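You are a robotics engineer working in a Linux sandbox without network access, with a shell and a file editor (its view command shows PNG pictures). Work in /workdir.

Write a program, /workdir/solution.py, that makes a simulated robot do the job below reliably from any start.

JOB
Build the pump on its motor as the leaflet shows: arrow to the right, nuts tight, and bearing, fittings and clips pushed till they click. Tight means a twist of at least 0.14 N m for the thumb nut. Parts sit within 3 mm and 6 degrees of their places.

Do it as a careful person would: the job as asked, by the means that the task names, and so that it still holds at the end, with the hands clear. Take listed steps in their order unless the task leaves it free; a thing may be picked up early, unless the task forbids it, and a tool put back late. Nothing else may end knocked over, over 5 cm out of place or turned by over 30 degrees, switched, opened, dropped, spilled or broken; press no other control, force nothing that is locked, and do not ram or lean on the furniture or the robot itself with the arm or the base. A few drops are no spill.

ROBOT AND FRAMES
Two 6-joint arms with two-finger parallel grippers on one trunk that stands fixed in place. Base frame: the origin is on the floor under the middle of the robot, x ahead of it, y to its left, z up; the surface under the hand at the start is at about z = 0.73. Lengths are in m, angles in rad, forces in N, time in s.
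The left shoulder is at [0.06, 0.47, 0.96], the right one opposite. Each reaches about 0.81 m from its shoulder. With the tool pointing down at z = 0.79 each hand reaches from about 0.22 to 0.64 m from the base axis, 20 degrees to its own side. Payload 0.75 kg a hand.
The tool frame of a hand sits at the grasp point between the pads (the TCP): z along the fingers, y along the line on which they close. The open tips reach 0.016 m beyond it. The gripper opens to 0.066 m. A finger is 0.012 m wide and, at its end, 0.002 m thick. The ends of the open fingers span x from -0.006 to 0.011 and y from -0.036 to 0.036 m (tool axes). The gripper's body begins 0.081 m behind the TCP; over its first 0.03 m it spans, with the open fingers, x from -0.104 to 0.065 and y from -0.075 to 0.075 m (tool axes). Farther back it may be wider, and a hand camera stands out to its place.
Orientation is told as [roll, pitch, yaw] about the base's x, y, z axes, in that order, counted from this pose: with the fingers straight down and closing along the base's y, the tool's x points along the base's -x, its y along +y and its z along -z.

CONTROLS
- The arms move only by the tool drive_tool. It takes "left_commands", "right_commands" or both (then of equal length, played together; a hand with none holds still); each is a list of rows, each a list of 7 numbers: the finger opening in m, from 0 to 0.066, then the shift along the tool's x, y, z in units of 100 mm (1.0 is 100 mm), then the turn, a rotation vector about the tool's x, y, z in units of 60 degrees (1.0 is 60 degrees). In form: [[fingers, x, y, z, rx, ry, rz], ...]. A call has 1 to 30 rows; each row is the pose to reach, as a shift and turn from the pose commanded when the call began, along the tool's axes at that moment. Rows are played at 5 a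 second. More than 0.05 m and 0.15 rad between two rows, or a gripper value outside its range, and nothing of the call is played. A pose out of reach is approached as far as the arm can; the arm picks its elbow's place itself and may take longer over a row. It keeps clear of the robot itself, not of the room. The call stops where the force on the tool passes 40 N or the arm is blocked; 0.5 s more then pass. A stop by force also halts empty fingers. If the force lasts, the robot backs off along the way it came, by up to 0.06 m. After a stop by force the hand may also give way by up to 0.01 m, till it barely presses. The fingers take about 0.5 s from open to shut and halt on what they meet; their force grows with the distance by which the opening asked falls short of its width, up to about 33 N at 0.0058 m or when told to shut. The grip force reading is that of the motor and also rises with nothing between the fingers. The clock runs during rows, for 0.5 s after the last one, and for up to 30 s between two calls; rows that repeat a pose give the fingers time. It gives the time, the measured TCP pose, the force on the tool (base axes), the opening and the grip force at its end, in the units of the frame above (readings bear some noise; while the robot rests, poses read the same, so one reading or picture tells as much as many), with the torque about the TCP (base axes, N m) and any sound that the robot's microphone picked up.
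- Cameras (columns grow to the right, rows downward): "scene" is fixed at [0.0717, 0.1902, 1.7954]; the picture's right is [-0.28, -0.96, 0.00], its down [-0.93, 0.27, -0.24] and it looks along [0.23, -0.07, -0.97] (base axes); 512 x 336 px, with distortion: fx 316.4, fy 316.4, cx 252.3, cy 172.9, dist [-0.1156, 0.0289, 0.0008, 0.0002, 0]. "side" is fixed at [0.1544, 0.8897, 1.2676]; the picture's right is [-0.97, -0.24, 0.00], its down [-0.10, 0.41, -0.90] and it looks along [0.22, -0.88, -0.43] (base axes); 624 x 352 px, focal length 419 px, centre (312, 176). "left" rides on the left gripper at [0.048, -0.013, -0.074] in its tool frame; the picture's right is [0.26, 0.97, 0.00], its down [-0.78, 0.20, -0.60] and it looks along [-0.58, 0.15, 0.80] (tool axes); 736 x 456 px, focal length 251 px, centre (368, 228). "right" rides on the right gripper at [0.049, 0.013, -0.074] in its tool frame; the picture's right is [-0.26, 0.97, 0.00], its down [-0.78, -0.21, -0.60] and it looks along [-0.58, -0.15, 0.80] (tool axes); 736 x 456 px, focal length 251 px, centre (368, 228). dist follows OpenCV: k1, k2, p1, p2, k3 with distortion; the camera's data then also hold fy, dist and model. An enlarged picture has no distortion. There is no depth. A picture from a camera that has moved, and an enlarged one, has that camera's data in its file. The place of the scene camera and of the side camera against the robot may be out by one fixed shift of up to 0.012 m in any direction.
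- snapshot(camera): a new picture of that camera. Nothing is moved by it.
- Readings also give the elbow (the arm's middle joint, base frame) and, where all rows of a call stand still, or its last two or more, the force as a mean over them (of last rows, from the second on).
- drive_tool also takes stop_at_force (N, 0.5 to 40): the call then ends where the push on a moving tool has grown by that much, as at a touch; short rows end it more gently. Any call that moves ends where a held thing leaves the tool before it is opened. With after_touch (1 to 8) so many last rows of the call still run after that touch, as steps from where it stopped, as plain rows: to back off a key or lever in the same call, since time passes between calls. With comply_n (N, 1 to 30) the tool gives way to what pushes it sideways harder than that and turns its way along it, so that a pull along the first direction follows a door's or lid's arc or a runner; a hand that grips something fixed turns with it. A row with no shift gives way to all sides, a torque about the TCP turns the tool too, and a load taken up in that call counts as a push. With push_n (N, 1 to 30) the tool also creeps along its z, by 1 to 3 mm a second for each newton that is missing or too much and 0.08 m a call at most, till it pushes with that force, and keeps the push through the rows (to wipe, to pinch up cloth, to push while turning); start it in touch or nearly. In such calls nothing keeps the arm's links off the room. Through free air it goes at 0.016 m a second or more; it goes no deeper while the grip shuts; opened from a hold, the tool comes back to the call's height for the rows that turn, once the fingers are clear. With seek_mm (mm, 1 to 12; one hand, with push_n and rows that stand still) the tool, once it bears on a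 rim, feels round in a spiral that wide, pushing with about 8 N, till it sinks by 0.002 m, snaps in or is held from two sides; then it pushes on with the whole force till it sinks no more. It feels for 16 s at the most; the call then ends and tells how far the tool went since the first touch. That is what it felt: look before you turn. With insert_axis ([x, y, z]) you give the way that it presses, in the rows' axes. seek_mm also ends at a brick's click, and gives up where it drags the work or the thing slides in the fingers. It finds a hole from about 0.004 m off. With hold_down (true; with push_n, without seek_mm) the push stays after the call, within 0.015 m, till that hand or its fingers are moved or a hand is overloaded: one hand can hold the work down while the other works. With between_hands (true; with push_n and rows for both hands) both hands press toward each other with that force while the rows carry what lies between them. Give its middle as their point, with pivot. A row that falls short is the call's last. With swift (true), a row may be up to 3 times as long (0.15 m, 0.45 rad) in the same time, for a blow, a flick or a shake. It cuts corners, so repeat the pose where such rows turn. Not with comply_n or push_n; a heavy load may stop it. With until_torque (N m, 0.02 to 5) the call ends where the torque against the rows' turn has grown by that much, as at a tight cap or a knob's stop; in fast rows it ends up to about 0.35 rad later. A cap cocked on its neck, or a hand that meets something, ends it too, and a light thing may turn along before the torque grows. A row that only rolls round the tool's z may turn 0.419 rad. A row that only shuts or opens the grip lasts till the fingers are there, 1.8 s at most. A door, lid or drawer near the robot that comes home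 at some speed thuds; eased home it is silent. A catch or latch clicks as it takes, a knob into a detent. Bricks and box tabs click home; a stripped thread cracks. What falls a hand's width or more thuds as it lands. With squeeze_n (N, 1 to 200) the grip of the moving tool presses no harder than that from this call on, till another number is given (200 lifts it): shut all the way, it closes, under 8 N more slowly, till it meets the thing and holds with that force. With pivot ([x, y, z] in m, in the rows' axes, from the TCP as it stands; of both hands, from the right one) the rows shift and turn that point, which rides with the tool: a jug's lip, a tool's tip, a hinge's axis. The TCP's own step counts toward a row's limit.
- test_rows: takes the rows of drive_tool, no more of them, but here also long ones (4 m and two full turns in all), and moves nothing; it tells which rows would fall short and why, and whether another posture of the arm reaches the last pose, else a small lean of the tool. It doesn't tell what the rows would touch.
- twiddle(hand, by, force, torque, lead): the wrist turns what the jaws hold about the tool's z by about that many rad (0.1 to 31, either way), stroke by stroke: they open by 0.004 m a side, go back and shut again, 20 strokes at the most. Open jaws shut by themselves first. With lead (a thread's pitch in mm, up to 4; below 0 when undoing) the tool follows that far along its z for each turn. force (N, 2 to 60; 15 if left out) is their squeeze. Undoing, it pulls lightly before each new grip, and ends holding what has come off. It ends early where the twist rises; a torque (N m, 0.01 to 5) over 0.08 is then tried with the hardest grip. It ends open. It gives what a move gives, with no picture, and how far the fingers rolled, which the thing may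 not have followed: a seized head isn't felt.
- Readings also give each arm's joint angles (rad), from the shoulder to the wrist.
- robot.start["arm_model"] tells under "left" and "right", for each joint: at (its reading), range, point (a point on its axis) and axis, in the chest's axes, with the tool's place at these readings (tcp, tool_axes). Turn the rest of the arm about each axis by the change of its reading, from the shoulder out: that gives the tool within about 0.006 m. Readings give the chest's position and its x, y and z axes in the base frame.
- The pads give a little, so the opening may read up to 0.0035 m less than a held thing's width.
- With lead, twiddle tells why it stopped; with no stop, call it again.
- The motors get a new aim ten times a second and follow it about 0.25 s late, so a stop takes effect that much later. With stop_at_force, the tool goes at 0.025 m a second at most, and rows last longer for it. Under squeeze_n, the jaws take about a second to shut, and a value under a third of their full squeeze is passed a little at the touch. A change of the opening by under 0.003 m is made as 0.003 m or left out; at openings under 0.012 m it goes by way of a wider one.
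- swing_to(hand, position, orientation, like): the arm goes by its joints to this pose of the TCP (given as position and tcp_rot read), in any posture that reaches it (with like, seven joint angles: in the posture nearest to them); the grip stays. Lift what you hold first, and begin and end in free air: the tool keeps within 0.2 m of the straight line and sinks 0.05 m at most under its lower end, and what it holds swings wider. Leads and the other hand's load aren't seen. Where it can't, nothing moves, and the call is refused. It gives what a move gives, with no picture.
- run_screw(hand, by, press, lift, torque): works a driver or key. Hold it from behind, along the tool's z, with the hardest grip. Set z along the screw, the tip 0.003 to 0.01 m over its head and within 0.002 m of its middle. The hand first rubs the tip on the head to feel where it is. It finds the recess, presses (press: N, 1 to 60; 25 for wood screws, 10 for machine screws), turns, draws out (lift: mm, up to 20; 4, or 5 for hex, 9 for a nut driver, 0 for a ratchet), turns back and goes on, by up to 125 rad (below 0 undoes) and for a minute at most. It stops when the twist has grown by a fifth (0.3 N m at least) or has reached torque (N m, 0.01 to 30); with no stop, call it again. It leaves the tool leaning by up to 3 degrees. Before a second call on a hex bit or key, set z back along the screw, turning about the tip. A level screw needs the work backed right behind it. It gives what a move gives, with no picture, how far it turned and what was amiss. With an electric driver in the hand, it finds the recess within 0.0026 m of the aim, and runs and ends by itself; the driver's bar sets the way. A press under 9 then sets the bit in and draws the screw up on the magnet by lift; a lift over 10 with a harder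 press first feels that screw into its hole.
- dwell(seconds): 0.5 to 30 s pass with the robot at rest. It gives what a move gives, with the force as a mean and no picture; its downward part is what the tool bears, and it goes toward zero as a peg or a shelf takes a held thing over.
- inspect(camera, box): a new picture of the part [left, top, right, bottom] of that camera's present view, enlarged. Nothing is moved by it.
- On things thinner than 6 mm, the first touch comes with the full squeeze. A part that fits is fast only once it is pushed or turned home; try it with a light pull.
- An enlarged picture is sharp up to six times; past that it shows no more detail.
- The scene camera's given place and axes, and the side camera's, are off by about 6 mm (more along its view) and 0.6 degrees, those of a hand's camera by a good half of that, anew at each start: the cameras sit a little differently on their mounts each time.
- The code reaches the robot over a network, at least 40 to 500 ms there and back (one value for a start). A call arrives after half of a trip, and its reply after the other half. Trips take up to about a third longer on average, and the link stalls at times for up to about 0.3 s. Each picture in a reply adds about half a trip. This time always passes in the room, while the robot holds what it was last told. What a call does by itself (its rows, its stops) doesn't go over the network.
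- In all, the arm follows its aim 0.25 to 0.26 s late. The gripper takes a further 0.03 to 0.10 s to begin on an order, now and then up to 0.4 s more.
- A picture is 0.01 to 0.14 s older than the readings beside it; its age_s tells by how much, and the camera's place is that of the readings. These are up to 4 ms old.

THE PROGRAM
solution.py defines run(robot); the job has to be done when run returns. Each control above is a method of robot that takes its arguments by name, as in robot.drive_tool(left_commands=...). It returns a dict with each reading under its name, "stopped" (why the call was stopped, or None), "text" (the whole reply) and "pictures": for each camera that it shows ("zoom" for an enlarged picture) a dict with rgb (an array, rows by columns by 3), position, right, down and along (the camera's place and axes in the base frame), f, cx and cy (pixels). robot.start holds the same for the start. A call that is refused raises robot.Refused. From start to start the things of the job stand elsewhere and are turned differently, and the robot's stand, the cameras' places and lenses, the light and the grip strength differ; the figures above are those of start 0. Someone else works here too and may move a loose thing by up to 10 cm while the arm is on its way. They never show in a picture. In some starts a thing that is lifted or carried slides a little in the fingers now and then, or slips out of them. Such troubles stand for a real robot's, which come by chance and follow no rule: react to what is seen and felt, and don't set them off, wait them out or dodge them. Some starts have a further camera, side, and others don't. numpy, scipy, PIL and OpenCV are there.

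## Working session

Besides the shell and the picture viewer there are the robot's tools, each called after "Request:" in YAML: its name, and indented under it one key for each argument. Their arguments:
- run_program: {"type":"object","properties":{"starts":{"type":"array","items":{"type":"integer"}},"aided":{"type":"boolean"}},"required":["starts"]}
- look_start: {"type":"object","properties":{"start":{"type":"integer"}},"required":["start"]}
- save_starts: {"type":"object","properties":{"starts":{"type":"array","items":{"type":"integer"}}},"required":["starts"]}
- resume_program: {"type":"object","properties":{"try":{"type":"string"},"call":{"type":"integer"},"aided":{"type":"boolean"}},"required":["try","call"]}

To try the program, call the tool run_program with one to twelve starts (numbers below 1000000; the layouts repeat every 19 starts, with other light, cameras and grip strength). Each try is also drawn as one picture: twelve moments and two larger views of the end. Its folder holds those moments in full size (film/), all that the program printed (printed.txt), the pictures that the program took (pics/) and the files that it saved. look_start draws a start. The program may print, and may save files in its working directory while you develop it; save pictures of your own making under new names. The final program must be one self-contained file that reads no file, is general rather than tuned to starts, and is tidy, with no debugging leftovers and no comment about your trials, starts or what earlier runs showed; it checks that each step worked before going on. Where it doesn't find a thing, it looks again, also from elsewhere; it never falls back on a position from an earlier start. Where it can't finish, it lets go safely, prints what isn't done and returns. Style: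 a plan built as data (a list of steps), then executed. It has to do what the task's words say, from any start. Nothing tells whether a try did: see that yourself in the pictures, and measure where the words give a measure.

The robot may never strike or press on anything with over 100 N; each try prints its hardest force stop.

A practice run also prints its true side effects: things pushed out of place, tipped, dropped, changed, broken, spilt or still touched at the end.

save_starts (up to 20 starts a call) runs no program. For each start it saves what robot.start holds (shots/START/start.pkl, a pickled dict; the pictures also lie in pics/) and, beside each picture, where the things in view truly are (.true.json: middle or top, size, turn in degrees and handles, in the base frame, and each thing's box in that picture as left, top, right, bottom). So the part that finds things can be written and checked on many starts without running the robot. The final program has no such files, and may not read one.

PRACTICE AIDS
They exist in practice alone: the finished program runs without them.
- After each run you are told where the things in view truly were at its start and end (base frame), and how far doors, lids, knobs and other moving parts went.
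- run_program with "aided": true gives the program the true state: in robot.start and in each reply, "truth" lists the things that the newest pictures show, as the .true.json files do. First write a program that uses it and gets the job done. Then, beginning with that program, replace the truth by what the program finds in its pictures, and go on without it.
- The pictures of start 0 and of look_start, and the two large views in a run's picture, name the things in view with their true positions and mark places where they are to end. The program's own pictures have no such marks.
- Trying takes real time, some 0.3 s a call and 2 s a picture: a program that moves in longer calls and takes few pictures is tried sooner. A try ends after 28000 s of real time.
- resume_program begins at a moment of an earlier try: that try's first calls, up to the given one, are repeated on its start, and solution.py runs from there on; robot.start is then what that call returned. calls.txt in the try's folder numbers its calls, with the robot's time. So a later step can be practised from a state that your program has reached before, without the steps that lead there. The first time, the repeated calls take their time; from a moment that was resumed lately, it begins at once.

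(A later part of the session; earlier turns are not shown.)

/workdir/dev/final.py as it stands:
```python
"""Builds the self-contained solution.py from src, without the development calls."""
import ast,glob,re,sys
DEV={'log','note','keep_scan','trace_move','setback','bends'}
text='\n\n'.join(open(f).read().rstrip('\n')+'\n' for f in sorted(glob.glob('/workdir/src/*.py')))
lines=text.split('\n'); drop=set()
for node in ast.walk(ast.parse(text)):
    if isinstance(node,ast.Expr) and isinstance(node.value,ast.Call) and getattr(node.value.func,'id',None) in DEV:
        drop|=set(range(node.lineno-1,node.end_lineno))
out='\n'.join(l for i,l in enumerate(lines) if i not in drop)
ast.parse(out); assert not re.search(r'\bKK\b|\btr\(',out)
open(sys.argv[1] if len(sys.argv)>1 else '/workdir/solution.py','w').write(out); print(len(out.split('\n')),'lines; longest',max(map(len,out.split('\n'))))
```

```bash
cd /workdir && sed -n 1,700p /tmp/tidy.py | cut -c1-130 | sed -n 120,700p
```

```text
    return root @ root.T


# ---------------------------------------------------------------- edge models


def circle(radius, count, centre=(0, 0), phase=0.0):
    angle = phase + np.arange(count) * 2 * np.pi / count
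    return np.column_stack([np.cos(angle), np.sin(angle)]) * radius + centre


def corners(half):
    return [(half, half), (-half, half), (-half, -half), (half, -half)]


class Shape:
    """Sharp edges, round outlines and convex solids of a thing. Built in mm, kept in m."""

    def __init__(self):
        self.points, self.tangents = np.zeros((0, 3)), np.zeros((0, 3))
        self.cones, self.balls, self.solids, self.hulls = [], [], [], []

    def edge(self, points, tangents):
        self.points = np.vstack([self.points, np.asarray(points) * MM])
        self.tangents = np.vstack([self.tangents, unit(tangents)])
        return self

    def line(self, a, b):
        a, b = np.asarray(a, float), np.asarray(b, float)
        count = max(2, int(norm(b - a) / 0.9 + 0.37))
        share = (np.arange(count)[:, None] + 1) / (count + 1)
        return self.edge(a + share * (b - a), np.tile(b - a, (count, 1)))

    def loop(self, polygon, z):
        for a, b in zip(polygon, [*polygon[1:], polygon[0]]):
            self.line((*a, z), (*b, z))
        return self

    def ring(self, radius, z, centre=(0, 0), keep=None):
        rim = circle(1.0, max(16, 4 * int(radius * 1.8 + 0.37)), phase=0.05)
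        rim = rim if keep is None else rim[keep(rim)]
        return self.edge(np.column_stack([rim * radius + centre, np.full(len(rim), z)]),
                         np.column_stack([-rim[:, 1], rim[:, 0], np.zeros(len(rim))]))

    def solid(self, points):
        points = np.asarray(points, float) * MM
        planes = ConvexHull(points).equations
        self.solids.append(planes[np.unique(planes.round(5), axis=0, return_index=True)[1]])
        self.hulls.append(points)
        return self

    def block(self, polygon, low, high):
        return self.solid([(*p, z) for p in polygon for z in (low, high)])

    def prism(self, polygon, low, high):
        for p in polygon:
            self.line((*p, low), (*p, high))
        return self.loop(polygon, low).loop(polygon, high).block(polygon, low, high)

    def flank(self, r0, z0, r1, z1, centre=(0, 0)):
        self.cones.append((shift(*np.multiply((*centre, z0), MM)), r0 * MM, r1 * MM, (z1 - z0) * MM))
        return self

    def drum(self, r0, z0, r1, z1, centre=(0, 0), rims=(True, True)):
        ends = ((r0, z0), (r1, z1))
        for (r, z), drawn in zip(ends, rims):
            if drawn:
                self.ring(r, z, centre)
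        sides = 12 if r0 < 3 else 24
        self.solid([(*p, z) for r, z in ends for p in circle(r, sides, centre)])
        return self.flank(r0, z0, r1, z1, centre)

    def ball(self, radius, centre):
        self.balls.append((np.multiply(centre, MM), radius * MM))
        return self

    def slab(self, half, radius, low, high, rims=(True, True)):
        """A square plate with round corners."""
        inner = half - radius
        for z in itertools.compress((low, high), rims):
            for s in (-half, half):
                self.line((-inner, s, z), (inner, s, z)).line((s, -inner, z), (s, inner, z))
            for c in corners(inner):
                self.ring(radius, z, c, lambda rim: np.all(rim * c > 0, axis=1))
        for c in corners(inner):
            self.flank(radius, low, radius, high, c)
        return self.block([p for c in corners(inner) for p in circle(radius, 12, c)], low, high)

    def add(self, other, pose=np.eye(4), edges=True):
        if edges:
            self.points = np.vstack([self.points, apply(pose, other.points)])
            self.tangents = np.vstack([self.tangents, other.tangents @ pose[:3, :3].T])
            self.cones += [(pose @ cone[0], *cone[1:]) for cone in other.cones]
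            self.balls += [(apply(pose, centre), radius) for centre, radius in other.balls]
        self.solids += [planes @ inv(pose) for planes in other.solids]
        self.hulls += [apply(pose, hull) for hull in other.hulls]
        return self

    def narrowed(self, share):
        """The shape squeezed along its x to that share of its width, without its round outlines."""
        shape, scale = Shape(), np.array([share, 1, 1])
        for hull in self.hulls:
            shape.solid(hull * scale / MM)
        return shape.edge(self.points * scale / MM, self.tangents * scale)

    def outline(self, eye):
        """Points and tangents of the edges and of the round outlines as they lie for this eye."""
        points, tangents = [self.points], [self.tangents]
        for pose, r0, r1, length in self.cones:
            local = apply(inv(pose), eye)
            cosine = (r0 - (r0 - r1) / length * local[2]) / max(norm(local[:2]), 1e-9)
            count = max(1, int(length / 0.9 / MM + 0.37))
            share = (np.arange(count)[:, None] + 0.5) / count
            for side in (-1, 1):
                angle = heading(local) + side * np.arccos(np.clip(cosine, -1, 1))
                out = np.array([np.cos(angle), np.sin(angle), 0]) * (abs(cosine) < 0.95)
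                along = (r1 - r0) * out + length * Z
                points.append(apply(pose, r0 * out + share * along))
                tangents.append(np.tile(pose[:3, :3] @ unit(along), (count, 1)))
        for centre, radius in self.balls:
            axes, rim = align(Z, eye - centre)[:, :2], circle(1.0, 20)
            points.append(centre + radius * rim @ axes.T)
            tangents.append(rim[:, ::-1] * (-1, 1) @ axes.T)
        return np.vstack(points), np.vstack(tangents)

    def hides(self, points, eye, grown):
        """Which of the points lie behind or in a solid that is grown by so much."""
        hidden = np.zeros(len(points), bool)
        rays = eye - points
        for planes, hull in zip(self.solids, self.hulls):
            centre = hull.mean(axis=0)
            size = np.linalg.norm(hull - centre, axis=1).max() + 2 * abs(grown)
            near = np.flatnonzero(~hidden & (np.linalg.norm(np.cross(centre - points, unit(rays)), axis=1) < size))
            rate = rays[near] @ planes[:, :3].T + 1e-12
            meet = (grown - planes[:, 3] - points[near] @ planes[:, :3].T) / rate
            enter = np.where(rate < 0, meet, 0).max(axis=1, initial=0)
            leave = np.where(rate > 0, meet, 1).min(axis=1, initial=1)
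            hidden[near] = enter < leave
        return hidden

    def clearance(self, points):
        """About how far the nearest of the points is from the solids."""
        return min(float((p[:, :3] @ points.T + p[:, 3:]).max(axis=0).min(initial=1)) for p in self.solids)

    def vertices(self):
        return np.vstack(self.hulls)

    def cloud(self, spacing):
        """Points spread over the solids' faces, corners first."""
        points = list(self.hulls)
        for hull in self.hulls:
            for triangle in hull[ConvexHull(hull).simplices]:
                count = int(np.ptp(triangle, axis=0).max() / spacing * 1.5) + 1
                a, b = np.triu_indices(count + 1)
                points.append(np.column_stack([a, b - a, count - b]) @ triangle / count)
        points = np.vstack(points)
        return points[np.unique(np.floor(points / spacing) @ (1, 2 ** 12, 2 ** 24), return_index=True)[1]]


# ---------------------------------------------------------------- pictures and model fitting

BINS = 12


class View:
    """A picture without distortion, and its camera's pose in some frame."""

    def __init__(self, picture, pose=None):
        self.rgb = np.asarray(picture["rgb"])
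        self.f, self.centre = picture["f"], np.array([picture["cx"], picture["cy"]]) - 0.5
        self.size = np.array(self.rgb.shape[1::-1])
        axes = np.array([picture["right"], picture["down"], picture["along"]]).T
        self.pose = frame(Rotation.from_matrix(axes).as_matrix(), picture["position"]) if pose is None else pose
        self.cache = {}

    def placed(self, pose):
        view = object.__new__(View)
        view.__dict__.update(self.__dict__, pose=pose)
        return view

    def project(self, points):
        local = apply(inv(self.pose), points)
        depth = np.maximum(local[..., 2:], 1e-4)
        return self.centre + self.f * local[..., :2] / depth, depth[..., 0]

    def rays(self, pixels):
        flat = (np.asarray(pixels, float) - self.centre) / self.f
        return np.concatenate([flat, np.ones_like(flat[..., :1])], axis=-1) @ self.pose[:3, :3].T

    def on_plane(self, pixels, z):
        rays = self.rays(pixels)
        return self.pose[:3, 3] + rays * (z - self.pose[2, 3]) / np.minimum(rays[..., 2:], -1e-6)

    def holds(self, pixels, border=3):
        return np.all((pixels > border) & (pixels < self.size - 1 - border), axis=-1)

    def smooth(self):
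        if "smooth" not in self.cache:
            self.cache["smooth"] = cv2.GaussianBlur(self.rgb.astype(np.float32), (0, 0), 1.0)
        return self.cache["smooth"]

    def colours(self, points):
        return sample(self.smooth(), self.project(points)[0][None])[0]

    def slopes(self):
        """The picture's slopes along columns and rows, in units of its grain."""
        if "slopes" not in self.cache:
            mix = np.array([[1, 1, 1], [1.5, -1.5, 0], [0.75, 0.75, -1.5]], np.float32)
            image = np.sqrt(self.smooth() + 12) @ mix.T
            pair = [cv2.Sobel(image, cv2.CV_32F, *order, ksize=3) for order in ((1, 0), (0, 1))]
            grain = np.quantile(np.sqrt((pair[0] ** 2 + pair[1] ** 2).sum(axis=2))[::3, ::3], 0.4)
            self.cache["slopes"] = [slope / max(float(grain), 0.4) for slope in pair]
        return self.cache["slopes"]

    def responses(self, cell):
        """For each direction a coarse map of how clearly an edge runs across it nearby."""
        if cell not in self.cache:
            gx, gy = self.slopes()
            xx, yy, xy = (cv2.blur((a * b).sum(axis=2), (3, 3)) for a, b in ((gx, gx), (gy, gy), (gx, gy)))
            strength = np.sqrt(np.hypot(xx - yy, 2 * xy))
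            clear = (strength ** 2 / (strength ** 2 + 16)).astype(np.float32)
            direction = 0.5 * np.arctan2(2 * xy, xx - yy)
            maps = []
            for k in range(BINS):
                facing = np.clip((np.cos(2 * (direction - k * np.pi / BINS)) - 0.7) / 0.25, 0, 1)
                near = cv2.dilate((clear * facing).astype(np.float32), np.ones((cell | 1, cell | 1)))
                near = cv2.GaussianBlur(near, (0, 0), 0.45 * cell)
                maps.append(near[cell // 2::cell, cell // 2::cell])
            maps = np.array(maps)
            self.cache[cell] = maps - 0.5 * cv2.blur(maps.mean(axis=0), (5, 5))
        return self.cache[cell]


def sample(image, pixels):
    return cv2.remap(image, pixels.astype(np.float32), None, cv2.INTER_LINEAR, borderMode=cv2.BORDER_REPLICATE)


class Trace:
    """The model's edge points that a view should show, and the picture's edges beside them."""

    def __init__(self, shape, pose, view, blockers=None, spacing=5, border=4):
        eye = view.pose[:3, 3]
        own_eye = apply(inv(pose), eye)
        points, tangents = shape.outline(own_eye)
        pixels, depth = view.project(apply(pose, points))
        along = view.project(apply(pose, points + 1e-4 * tangents))[0] - pixels
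        length = np.linalg.norm(along, axis=1) * depth / view.f / 1e-4
        index = np.flatnonzero(view.holds(pixels, border) & (depth > 0.01) & (length > 0.15))
        index = index[~shape.hides(points[index], own_eye, -0.06 * MM)]
        if blockers is not None:
            index = index[~blockers.hides(apply(pose, points[index]), eye, 0.8 * MM)]
        cells = np.floor(pixels[index] / spacing) @ (1, 4096)
        index = index[np.sort(np.unique(cells, return_index=True)[1])]
        self.view, self.index, self.points = view, index, points[index]
        self.pixels, self.normals = pixels[index], unit(along[index])[:, ::-1] * (1, -1)
        self.offsets = self.strengths = np.zeros((0, 1))

    def search(self, reach):
        if not len(self.points):
            return self
        steps = np.arange(-reach - 1, reach + 2)
        nx, ny = self.normals.T[:, :, None, None]
        line = self.pixels[:, None] + steps[:, None] * self.normals[:, None]
        beside = self.normals[:, None, ::-1] * (1, -1)
        gx, gy = (sum(sample(g, line + k * beside) for k in (-2, 0, 2)) / 3 for g in self.view.slopes())
        across = np.linalg.norm(gx * nx + gy * ny, axis=2)
        askew = np.linalg.norm(gx * ny - gy * nx, axis=2)
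        before, here, after = across[:, :-2], across[:, 1:-1], across[:, 2:]
        peak = (here >= before) & (here > after) & (here > 1.7) & (askew[:, 1:-1] < 0.5 * here + 0.4)
        strength = np.where(peak & self.view.holds(line[:, 1:-1], 1), here, 0)
        fine = steps[1:-1] + 0.5 * (before - after) / np.minimum(before - 2 * here + after, -1e-6)
        best = np.argsort(-strength, axis=1)[:, :4]
        self.strengths = np.take_along_axis(strength, best, axis=1)
        self.offsets = np.take_along_axis(fine, best, axis=1)
        return self

    def misses(self, pose, scale):
        """For each point the distance in pixels to its likeliest edge, and that edge's weight."""
        pixels = self.view.project(apply(pose, self.points))[0]
        miss = self.offsets - ((pixels - self.pixels) * self.normals).sum(axis=1, keepdims=True)
        clear = self.strengths ** 2 / (self.strengths ** 2 + 9)
        rank = self.strengths / (self.strengths.max(axis=1, keepdims=True) + 1e-9)
        weight = clear * rank ** 0.3 * np.exp(-0.5 * np.minimum(miss / scale, 30) ** 2)
        best = np.arange(len(miss)), weight.argmax(axis=1)
        return miss[best], weight[best]

    def jacobian(self, pose):
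        view, points = self.view, apply(pose, self.points)
        local = apply(inv(view.pose), points)
        slope = np.column_stack([self.normals, -(self.normals * local[:, :2]).sum(axis=1) / local[:, 2]])
        slope = view.f / local[:, 2:] * slope @ view.pose[:3, :3].T
        return np.hstack([slope, np.cross(points - pose[:3, 3], slope)])


class Fit:
    """A model's pose, drawn onto the pictures' edges from a guess and held by a prior."""

    def __init__(self, shape, views, guess, prior, cov, blockers=None, reaches=(10, 5, 3)):
        self.pose, hold = guess, np.linalg.inv(cov)
        for reach in reaches:
            self.traces = [Trace(shape, self.pose, v, blockers).search(reach) for v in views]
            traces = [t for t in self.traces if len(t.points)]
            for scale in np.geomspace(0.6 * reach, max(0.25 * reach, 1.0), 5):
                info, pull = hold.copy(), hold @ gap(prior, self.pose)
                for trace in traces:
                    miss, weight = trace.misses(self.pose, scale)
                    rows = trace.jacobian(self.pose)
                    weighted = rows.T * weight / (2.0 * scale) ** 2
                    info += weighted @ rows
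                    pull += weighted @ miss
                self.pose = moved(self.pose, np.linalg.solve(info, pull))
        weights = np.concatenate([t.misses(self.pose, 1.5)[1] for t in traces] + [np.zeros(0)])
        off = gap(self.pose, prior)
        self.cov, self.count = np.linalg.inv(info), len(weights)
        self.support = float(weights.sum() / (len(weights) + 8))
        self.surprise = float(np.sqrt(off @ hold @ off))
        self.merit = self.support - 0.004 * self.surprise ** 2


def slides(shape, pose, view, reach, blockers=None, cell=4, count=3):
    """The best places for the model when it slides across the picture, as (score, pose)."""
    trace = Trace(shape, pose, view, blockers, spacing=2 * cell, border=-reach // 2)
    if len(trace.points) < 6:
        return []
    span = int(reach / cell) + 1
    pad = 2 * span + 2
    maps = np.pad(view.responses(cell), ((0, 0), (pad, pad), (pad, pad)), constant_values=0.1)
    bins = np.round(np.arctan2(*trace.normals.T[::-1]) * BINS / np.pi).astype(int) % BINS
    cells = np.round((trace.pixels - cell // 2) / cell).astype(int) + pad - span
    score = sum(maps[k, v:v + 2 * span + 1, u:u + 2 * span + 1] for k, (u, v) in zip(bins, cells))
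    score = (score / (len(bins) + 4)).astype(np.float32)
    peaks = np.argwhere(score >= cv2.dilate(score, np.ones((5, 5))))
    middle, depth = view.project(apply(pose, trace.points.mean(axis=0)))
    found = []
    for v, u in sorted(peaks, key=lambda p: -score[tuple(p)])[:count]:
        slide = view.rays(middle + (np.array([u, v]) - span) * cell) - view.rays(middle)
        found.append((float(score[v, u]), moved(pose, slide * depth)))
    return found


def locate(shape, views, guesses, cov, reach, blockers=None, tries=4, prior=None, cell=4, reaches=(16, 10, 5, 3)):
    """The best fit of the model within about `reach` metres of one of the guesses."""
    view, starts = views[0], []
    for guess in guesses:
        pixels = int(min(reach * view.f / view.project(guess[:3, 3])[1], 300)) + 4
        starts += [(*found, guess) for found in slides(shape, guess, view, pixels, blockers, cell)]
    starts.sort(key=lambda start: -start[0])
    starts = [s for s in starts[:tries] if s[0] > 0.7 * starts[0][0]] or [(0, guesses[0], guesses[0])]
    fits = [Fit(shape, views, pose, guess if prior is None else prior, cov, blockers, reaches)
            for _, pose, guess in starts]
    return max(fits, key=lambda fit: fit.merit)


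# ---------------------------------------------------------------- the gripper, the motor and the parts

TIP = np.array([2.4, 0.0, 16.0]) * MM
WIDEST = 0.066
STUDS, STUD_TOP = corners(22), 0.1667
BORES = circle(16, 4)


def box(x0, x1, y0, y1):
    return [(x0, y0), (x1, y0), (x1, y1), (x0, y1)]


def finger(side):
    """One shut finger in the tool's frame: a wedge with a window, on its carriage."""
    def spot(x, z, outer=False):
        return x, side * (min(2.1 + 0.43 * (16 - z), 25) if outer else 0.14 + 0.1 * (16 - z)), z
    tip, root = [(-2.7, 16), (7.4, 16)], [(-18.1, -28), (15.8, -28)]
    shape = Shape().line(spot(*tip[0]), spot(*tip[1])).line(spot(*tip[1], True), spot(*root[1], True))
    for a, b in [*zip(tip, root), ((1.1, -1.9), (-8.0, -28)), ((1.1, -1.9), (6.3, -28))]:
        shape.line(spot(*a), spot(*b))
    heel = [(-18.1, -28), (16, -29), (26, -36), (30, -45), (27, -53), (-24, -46), (-22, -55)]
    for outline in (tip + root, heel, box(-19, 20, -76, -50)):
        shape.solid([spot(*corner, outer) for corner in outline for outer in (False, True)])
    return shape


FINGERS = {side: finger(side) for side in (-1, 1)}
PALM = (Shape().block(box(-21, 22, -75, 75), -106, -74).block(box(-35, 35, -38, 38), -235, -100)
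        .block(box(-106, -30, -28, 28), -140, -92).block(box(22, 67, -27, 27), -112, -62))


def fingers(opening):
    return Shape().add(FINGERS[-1], shift(y=-opening / 2)).add(FINGERS[1], shift(y=opening / 2))


def touches_both(points, opening):
    """Whether each finger has one of the points, which are in the tool's frame, at its pad."""
    return all(FINGERS[side].clearance(points - side * opening / 2 * Y) < 0.003 for side in FINGERS)


def studs_shape():
    shape = Shape()
    for stud in STUDS:
        shape.drum(2.5, 90, 2.5, 164, stud, rims=(False, False)).ball(2.5, (*stud, 163.9))
    return shape


def motor_shape():
    shape = Shape().drum(38, 8, 38, 32).drum(29.5, 32, 29.5, 85, rims=(True, False)).slab(29, 5, 85, 90)
    shape.drum(4, 90, 4, 100.2, rims=(False, True)).ring(3.2, 101)
    for screw in box(-45, 45, -52, 52):
        shape.ring(4.5, 9, screw)
    return shape.add(MOTOR_STUDS)


def plate_shape(low, high, under=(), over=(), centres=BORES):
    """A plate with its stud holes, and rings of the given radii on its two faces."""
    shape = Shape().slab(29, 5.1, low, high)
    for z, radii in ((low, under), (high, over)):
        for radius, centre in (*itertools.product([3.1], STUDS), *itertools.product(radii, centres)):
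            shape.ring(radius, z, centre)
    return shape


def bearing_shape():
    shape = Shape().drum(14.5, 0, 14.5, 13.5).drum(14.5, 13.5, 13.8, 14, rims=(False, False))
    for radius in (13.2, 10.2, 8.95, 4.2):
        shape.ring(radius, 14)
    return shape


def diaphragm_shape():
    shape = plate_shape(7, 11, [], [6.56, 8.63])
    for peg in circle(9.9, 4):
        shape.drum(4.4, 0.5, 4.4, 7, peg)
    return shape


def cartridge_shape():
    shape = Shape().drum(4.5, 0, 6, 1.5, rims=(True, False)).drum(6, 1.5, 6, 16.4)
    return shape.drum(6, 16.4, 5.4, 17, rims=(False, False)).drum(4.7, 17, 3.9, 18)


def cover_shape():
    arrow = [(19.2, 0), (3.9, 9.3), (3.9, 3.15), (-17.1, 3.15), (-17.1, -3.15), (3.9, -3.15), (3.9, -9.3)]
    shape = plate_shape(0, 30, [7.45]).loop(arrow, 30.6)
    port = Shape().drum(9, 29, 9, 37, rims=(True, False)).drum(11.5, 37, 11.5, 40).ring(6.6, 40)
    for side in (-1, 1):
        shape.add(port, frame(rot(side * 90 * DEG * Y), (0, 0, 15 * MM)))
    return shape


def nut_shape():
    shape = Shape().drum(6, 0, 6, 4.2).ring(10, 4.2).ring(10, 13.6).ring(9.6, 14).flank(10.25, 5, 10.25, 13)
    shape.solid([(*p, z) for r, z in ((10, 4.2), (10, 13.6), (9.6, 14)) for p in circle(r, 24)])
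    return shape.ring(2.85, 14).ring(2.85, 0)


def fitting_shape():
    shape = Shape().drum(4.7, 0, 6.2, 1.5).drum(6.2, 1.5, 6.2, 10, rims=(False, True))
    shape.ring(6.3, 3.9).ring(6.3, 5.8).drum(11.1, 10, 11.1, 13).drum(9, 13, 9, 18)
    shape.prism(circle(13.86, 6, phase=30 * DEG), 18, 30).drum(6.1, 30, 6.1, 37)
    return shape.drum(6.9, 37, 6, 44).drum(6.9, 44, 6, 51).drum(6.4, 51, 4.9, 54)


def clip_shape():
    flat = Shape().prism(box(-14, 14, 21.6, 34), -6.5, 6.5)
    for low, high in ((3.6, 6.5), (-6.5, -3.6)):
        flat.prism(box(-14, 14, 18, 21.6), low, high)
        for s in (-1, 1):
            flat.prism([(14 * s, 0), (14 * s, 18), (9.6 * s, 18), (9.6 * s, 2.8), (11.6 * s, 0)], low, high)
    return Shape().add(flat, turn(90 * DEG * X))


def holder_shape():
    shape = Shape().prism(corners(52), 0, 6)
    for nest in corners(26):
        shape.drum(9, 6, 9, 10, nest).ring(6.6, 10, nest)
    return shape


MOTOR_STUDS = studs_shape()
MOTOR_BODY, MOTOR_PLATE = motor_shape(), Shape().prism(box(-55, 55, -62, 62), 0, 8)
MOTOR = Shape().add(MOTOR_BODY).add(MOTOR_PLATE)
MOTOR_CLOUD = MOTOR.cloud(0.003)
LEAFLET_HALF, LEAFLET_SLOPE = 0.212, np.array([0.5, 0.0, 0.866])
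LEAFLET = Shape().solid([(x, y, z) for x, z in ((0, 0), (152, 263), (170, 0)) for y in (-212, 212)])
BASE_PLATE = Shape().block(box(-300, 178, -602, 602), 778, 838)


# ---------------------------------------------------------------- arm geometry

JOINTS = [0, 1, 3, 4, 5, 6]
FINGERS_DOWN = np.diag([-1.0, 1.0, -1.0])


class Linkage:
    """Waist, shoulder, elbow and a spherical wrist, from the robot's own account of them."""

    def __init__(self, model, chest):
        self.zero, self.limits, points, axes = (np.array(model[key], float)[JOINTS]
                                                for key in ("at", "range", "point", "axis"))
        self.points, self.axes = points + chest, unit(axes)
        tool_axes = Rotation.from_matrix(np.transpose(model["tool_axes"])).as_matrix()
        self.tool = frame(tool_axes, np.add(model["tcp"], chest))
        straight_wrist = self.zero * (1, 1, 1, 0, 0, 0)
        self.tool, self.points, self.axes = self.forward(straight_wrist)
        self.zero = straight_wrist
        self.shoulder = self.points[1]
        self.upper, self.fore = self.points[2] - self.shoulder, self.points[4] - self.points[2]
        self.length = norm(self.upper) + norm(self.fore)
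        self.wrist_in_tool = apply(inv(self.tool), self.points[4])

    def forward(self, angles):
        """The tool's pose, and a point and the direction of each joint's axis."""
        chain, points, axes = np.eye(4), [], []
        for point, axis, angle in zip(self.points, self.axes, angles - self.zero):
            points.append(apply(chain, point))
            axes.append(chain[:3, :3] @ axis)
            spin = rot(axis * angle)
            chain = chain @ frame(spin, point - spin @ point)
        return chain @ self.tool, np.array(points), np.array(axes)

    def jacobian(self, angles):
        tool, points, axes = self.forward(angles)
        return np.hstack([np.cross(axes, tool[:3, 3] - points), axes]).T

    def slack(self, poses):
        """How much farther the wrist could go from the shoulder."""
        wrist = poses[..., :3, :3] @ self.wrist_in_tool + poses[..., :3, 3]
        return self.length - np.linalg.norm(wrist - self.shoulder, axis=-1)

    def solve(self, poses):
        """Joint angles for each pose, with the elbow up; not a number where it is out of reach."""
        def about(axis, a, b):
            return np.arctan2(np.cross(a, b) @ axis, (a * b).sum(axis=-1) - (a @ axis) * (b @ axis))

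        def spin(axis, angle):
            cross, angle = cross_matrix(axis), np.asarray(angle)[..., None, None]
            return np.eye(3) + np.sin(angle) * cross + (1 - np.cos(angle)) * (cross @ cross)
        reach = poses[..., :3, :3] @ self.wrist_in_tool + poses[..., :3, 3] - self.shoulder
        cosine = ((reach ** 2).sum(axis=-1) - self.upper @ self.upper - self.fore @ self.fore) / (
            2 * norm(self.upper) * norm(self.fore))
        waist_axis, pitch_axis, elbow_axis, roll_axis, bend_axis, spin_axis = self.axes
        elbow = np.arccos(np.where(np.abs(cosine) < 1, cosine, np.nan)) - about(elbow_axis, self.upper, self.fore)
        waist = about(waist_axis, self.upper + self.fore, reach)
        pitch = about(pitch_axis, self.upper + spin(elbow_axis, elbow) @ self.fore,
                      (spin(waist_axis, -waist) @ reach[..., None])[..., 0])
        arm = spin(waist_axis, waist) @ spin(pitch_axis, pitch) @ spin(elbow_axis, elbow)
        basis = np.column_stack([roll_axis, bend_axis, np.cross(roll_axis, bend_axis)])
        rest = basis.T @ np.swapaxes(arm, -1, -2) @ poses[..., :3, :3] @ self.tool[:3, :3].T @ basis
        wrist = (np.arctan2(rest[..., 1, 0], -rest[..., 2, 0]), np.arccos(np.clip(rest[..., 0, 0], -1, 1)),
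                 np.arctan2(rest[..., 0, 1], rest[..., 0, 2]) * np.sign(spin_axis @ roll_axis))
        return self.zero + np.stack([waist, pitch, elbow, *wrist], axis=-1)


# ---------------------------------------------------------------- kinds of things

ROUND = 24
GRIP_OVERRUN = 0.0003


def spins(count):
    return np.array([turn(2 * np.pi * k / count * Z) for k in range(count)])


def hoop(radius, z, count=16):
    return np.column_stack([circle(radius, count), np.full(count, z)]) * MM


class Mark:
    """A patch of colour that tells a thing from itself turned round, and the mix of channels that shows it."""

    def __init__(self, marked, plain, mix, reverse):
        self.patches, self.mix, self.reverse = (marked, plain), mix, reverse

    def evidence(self, shape, pose, view, blockers):
        eye, tones = view.pose[:3, 3], []
        for patch, share in zip(self.patches, (0.5, 0.2)):
            points = apply(pose, patch[~shape.hides(patch, apply(inv(pose), eye), -0.06 * MM)])
            points = points[~blockers.hides(points, eye, 0.8 * MM) & view.holds(view.project(points)[0])]
            if len(points) < 3:
                return 0.0
            tones.append(np.quantile(np.log(view.colours(points) + 6) @ self.mix, share))
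        return tones[0] - tones[1] - 0.5


WINGS = np.array([(x, s * y, 30) for x, y in ((5, 4.5), (5, 6.5), (7, 5), (9, 4.6)) for s in (-1, 1)]) * MM
```

```bash
cd /workdir && grep -n "#" /tmp/tidy.py; grep -n -i "truth\|start [0-9]\|open(\|pickle\|trial\|debug\|print(" /tmp/tidy.py; tail -110 /tmp/tidy.py
```

```text
37:# ---------------------------------------------------------------- frames
123:# ---------------------------------------------------------------- edge models
279:# ---------------------------------------------------------------- pictures and model fitting
473:# ---------------------------------------------------------------- the gripper, the motor and the parts
603:# ---------------------------------------------------------------- arm geometry
669:# ---------------------------------------------------------------- kinds of things
835:# ---------------------------------------------------------------- moving an arm
1117:# ---------------------------------------------------------------- seeing
1269:# ---------------------------------------------------------------- what is on the table
1528:# ---------------------------------------------------------------- choosing grasps and ways
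1779:# ---------------------------------------------------------------- looking round, picking up and putting down
2030:# ---------------------------------------------------------------- joining parts
2345:# ---------------------------------------------------------------- turning a nut
2466:# ---------------------------------------------------------------- the plan
2473:# A step that comes up a second time goes over a part that its neighbours may have loosened.
2499:            print(f"Fitted: {waiting.pop(0).name}")
2501:        print(f"Stopped, as {trouble}. Not done: {', '.join(step.name for step in waiting)}")
2505:        print(f"The hands aren't clear, as {trouble}")
        if len(angles) > 1:
            self.seat = self.seat @ turn(-angles[1] * Z)

    def drive(self):
        """Starts the nut on its thread, as far as the hand can turn it in the grasp that brought it, and watches
        that it stays on the stud."""
        hold, angles = self.arm.held.pose, np.arange(0, 2 * np.pi, STROKE_STEP)
        angles = angles[1:][np.logical_and.accumulate(self.passable(self.arm, hold, angles)[1:])]
        self.lean(4)
        for first in range(0, len(angles), 12):
            self.swing(hold, angles[first:first + 12])
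            miss = self.look()
            if norm(miss[:2]) > 0.0038 or miss[2] > self.step.entry - 0.001:
                self.inside = False
                raise Setback(f"the {self.step.name} has come off its stud")

    def take(self, hold, angle):
        """Shuts the fingers on the nut where a stroke begins."""
        arm = self.arm
        self.eyes.list_part(self.step.name, Thing(self.kind, self.place @ shift(z=self.height())))
        for _ in range(3):
            self.eyes.see_pump(arm, self.eyes.pump_top(arm, self.kind, self.place))
            tool = self.at(hold, [angle])[0]
            if norm(gap(arm.tool(), tool)[:3]) < 0.0025:
                break
            arm.friction.doubt()
            arm.glide(tool)
        arm.grip(0)
        if arm.opening < 0.015:
            raise Setback(f"the fingers don't find the {self.step.name}")

    def stroke(self, hold, angles):
        """One stroke and the way back; gives the twists that were read once the nut held back."""
        arm, done, twists, stopped = self.arm, 1, [], None
        self.take(hold, angles[0])
        while done < len(angles) and len(twists) < 3 and not stopped:
            part = angles[done:done + (2 if twists else 12 if self.turns < TURNS - 0.6 else 4)]
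            done += len(part)
            stopped = self.swing(hold, part)
            if not stopped and (twists or self.twist() > 0.1 and self.turns > TURNS - 1):
                twists.append(self.twist())
                if twists[-1] > 2 * TIGHT or norm(arm.force) > 20:
                    break
        arm.grip(STROKE_OPENING)
        if stopped:
            arm.glide(raised(arm.tool(), 0.02))
        if arm.follow(arm.posture_for(self.at(hold, angles[:done][::-1], -0.02 * bool(stopped))), settle=1):
            raise Setback(f"the hand was stopped beside the {self.step.name}")
        return twists

    def finish(self):
        """Turns the nut till two strokes out of three have read the twist that is asked for."""
        if self.turns < TURNS:
            self.check()
        ways = [(arm, hold, self.sweep(arm, hold)) for arm in self.shop.arms for hold in STROKE_HOLDS]
        self.arm, hold, angles = max(ways, key=lambda way: len(way[2]) * abs(way[1][2, 2]))
        if len(angles) < 5:
            raise Setback(f"no hand can turn the {self.step.name}")
        self.arm.grip(STROKE_OPENING)
        self.shop.go(self.arm, raised(self.at(hold, angles[:1])[0], 0.025))
        twists, limit = [], max(self.turns, TURNS) + 2.5
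        while sum(twist >= TIGHT for twist in twists[-3:]) < 2:
            if self.turns > limit:
                raise Setback(f"the {self.step.name} doesn't get tight")
            twists.append(max(self.stroke(hold, angles), default=0))
        self.arm.glide(raised(self.arm.tool(), 0.025))
        if self.check() > 0.003:
            raise Setback(f"the {self.step.name} stands proud of the cover")


# ---------------------------------------------------------------- the plan

CARTRIDGES = [Step(f"cartridge {k + 1}", CARTRIDGE, Pressing, "valve plate", (*bore, 4), 8, 0.9)
              for k, bore in enumerate(BORES[[0, 1, 3, 2]])]
NUTS = [Step(f"thumb nut {k + 1}", NUT, Turning, None, (*STUDS[stud], 158), 9, 0.8)
        for k, stud in enumerate((0, 2, 1, 3))]

# A step that comes up a second time goes over a part that its neighbours may have loosened.
PLAN = [
    Step("bearing", BEARING, Clicking, None, (0, 0, 90), 11, 0.8),
    Step("bearing housing", HOUSING, Joint, None, (0, 0, 90), 77, 1.1),
    Step("diaphragm", DIAPHRAGM, Draping, None, (0, 0, 105), 55, 1.1),
    Step("valve plate", VALVE_PLATE, Joint, None, (0, 0, 116), 51, 1.1),
    *CARTRIDGES,
    *CARTRIDGES[:-1],
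    Step("cover", COVER, Joint, None, (0, 0, 128), 39, 1.1, rot(-90 * DEG * Z)),
    *NUTS,
    *NUTS,
    *(Step(f"fitting {k + 1}", FITTING, Clicking, "cover", (30 * s, 0, 15), 10, 0.7, align(Z, s * X), (0, 30))
      for k, s in enumerate((1, -1))),
    *(Step(f"clip {k + 1}", CLIP, Clicking, "cover", (40 * s, 0, 6), 13, 0.5, rot(90 * DEG * Z))
      for k, s in enumerate((1, -1))),
]


def run(robot):
    shop, waiting = Workshop(robot), list(PLAN)
    try:
        shop.persist(shop.calibrate)
        shop.persist(shop.survey)
        while waiting:
            joint = waiting[0].joint(shop, waiting[0])
            shop.persist(joint.work, joint.recover)
            print(f"Fitted: {waiting.pop(0).name}")
    except Setback as trouble:
        print(f"Stopped, as {trouble}. Not done: {', '.join(step.name for step in waiting)}")
    try:
        shop.persist(shop.stand_down, patience=3)
    except Setback as trouble:
        print(f"The hands aren't clear, as {trouble}")
```

```bash
cd /workdir && python3 dev/final.py && cp solution.py dev/final_089.py && rm -rf dev/src_089 && cp -r src dev/src_089 && python3 -c "import solution" && cat dev/clicks.py
```

```text
2506 lines; longest 120
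import glob,re,sys
for d in sorted(sum((glob.glob(f'/workdir/runs/{a}_*') for a in sys.argv[1:]),[])):
    try: L=open(d+'/out.txt').read().split('\n')
    except: continue
    out=[]; step=''; last=''; mode='g'
    for l in L:
        if ' STEP ' in l: step=l.split('STEP ')[1]; last='0'; mode='g'
        if 'PUSH ' in l: mode='p'; last='0'
        m=re.search(r'(leant|pushed) (\d+)',l)
        if m: last=m.group(2)
        if 'snap' in l and 'ROBOT' in l: out.append(f'{step[:3]}>{mode}{last}')
        if 'blocked' in l and 'ROBOT' in l: out.append(f'[{step[:3]} BLOCK >{mode}{last}]')
        if 'limit at' in l and 'ROBOT' in l: out.append(f'[{step[:3]} FORCE >{mode}{last}]')
    print(d.split('/')[-1],' '.join(out))
```

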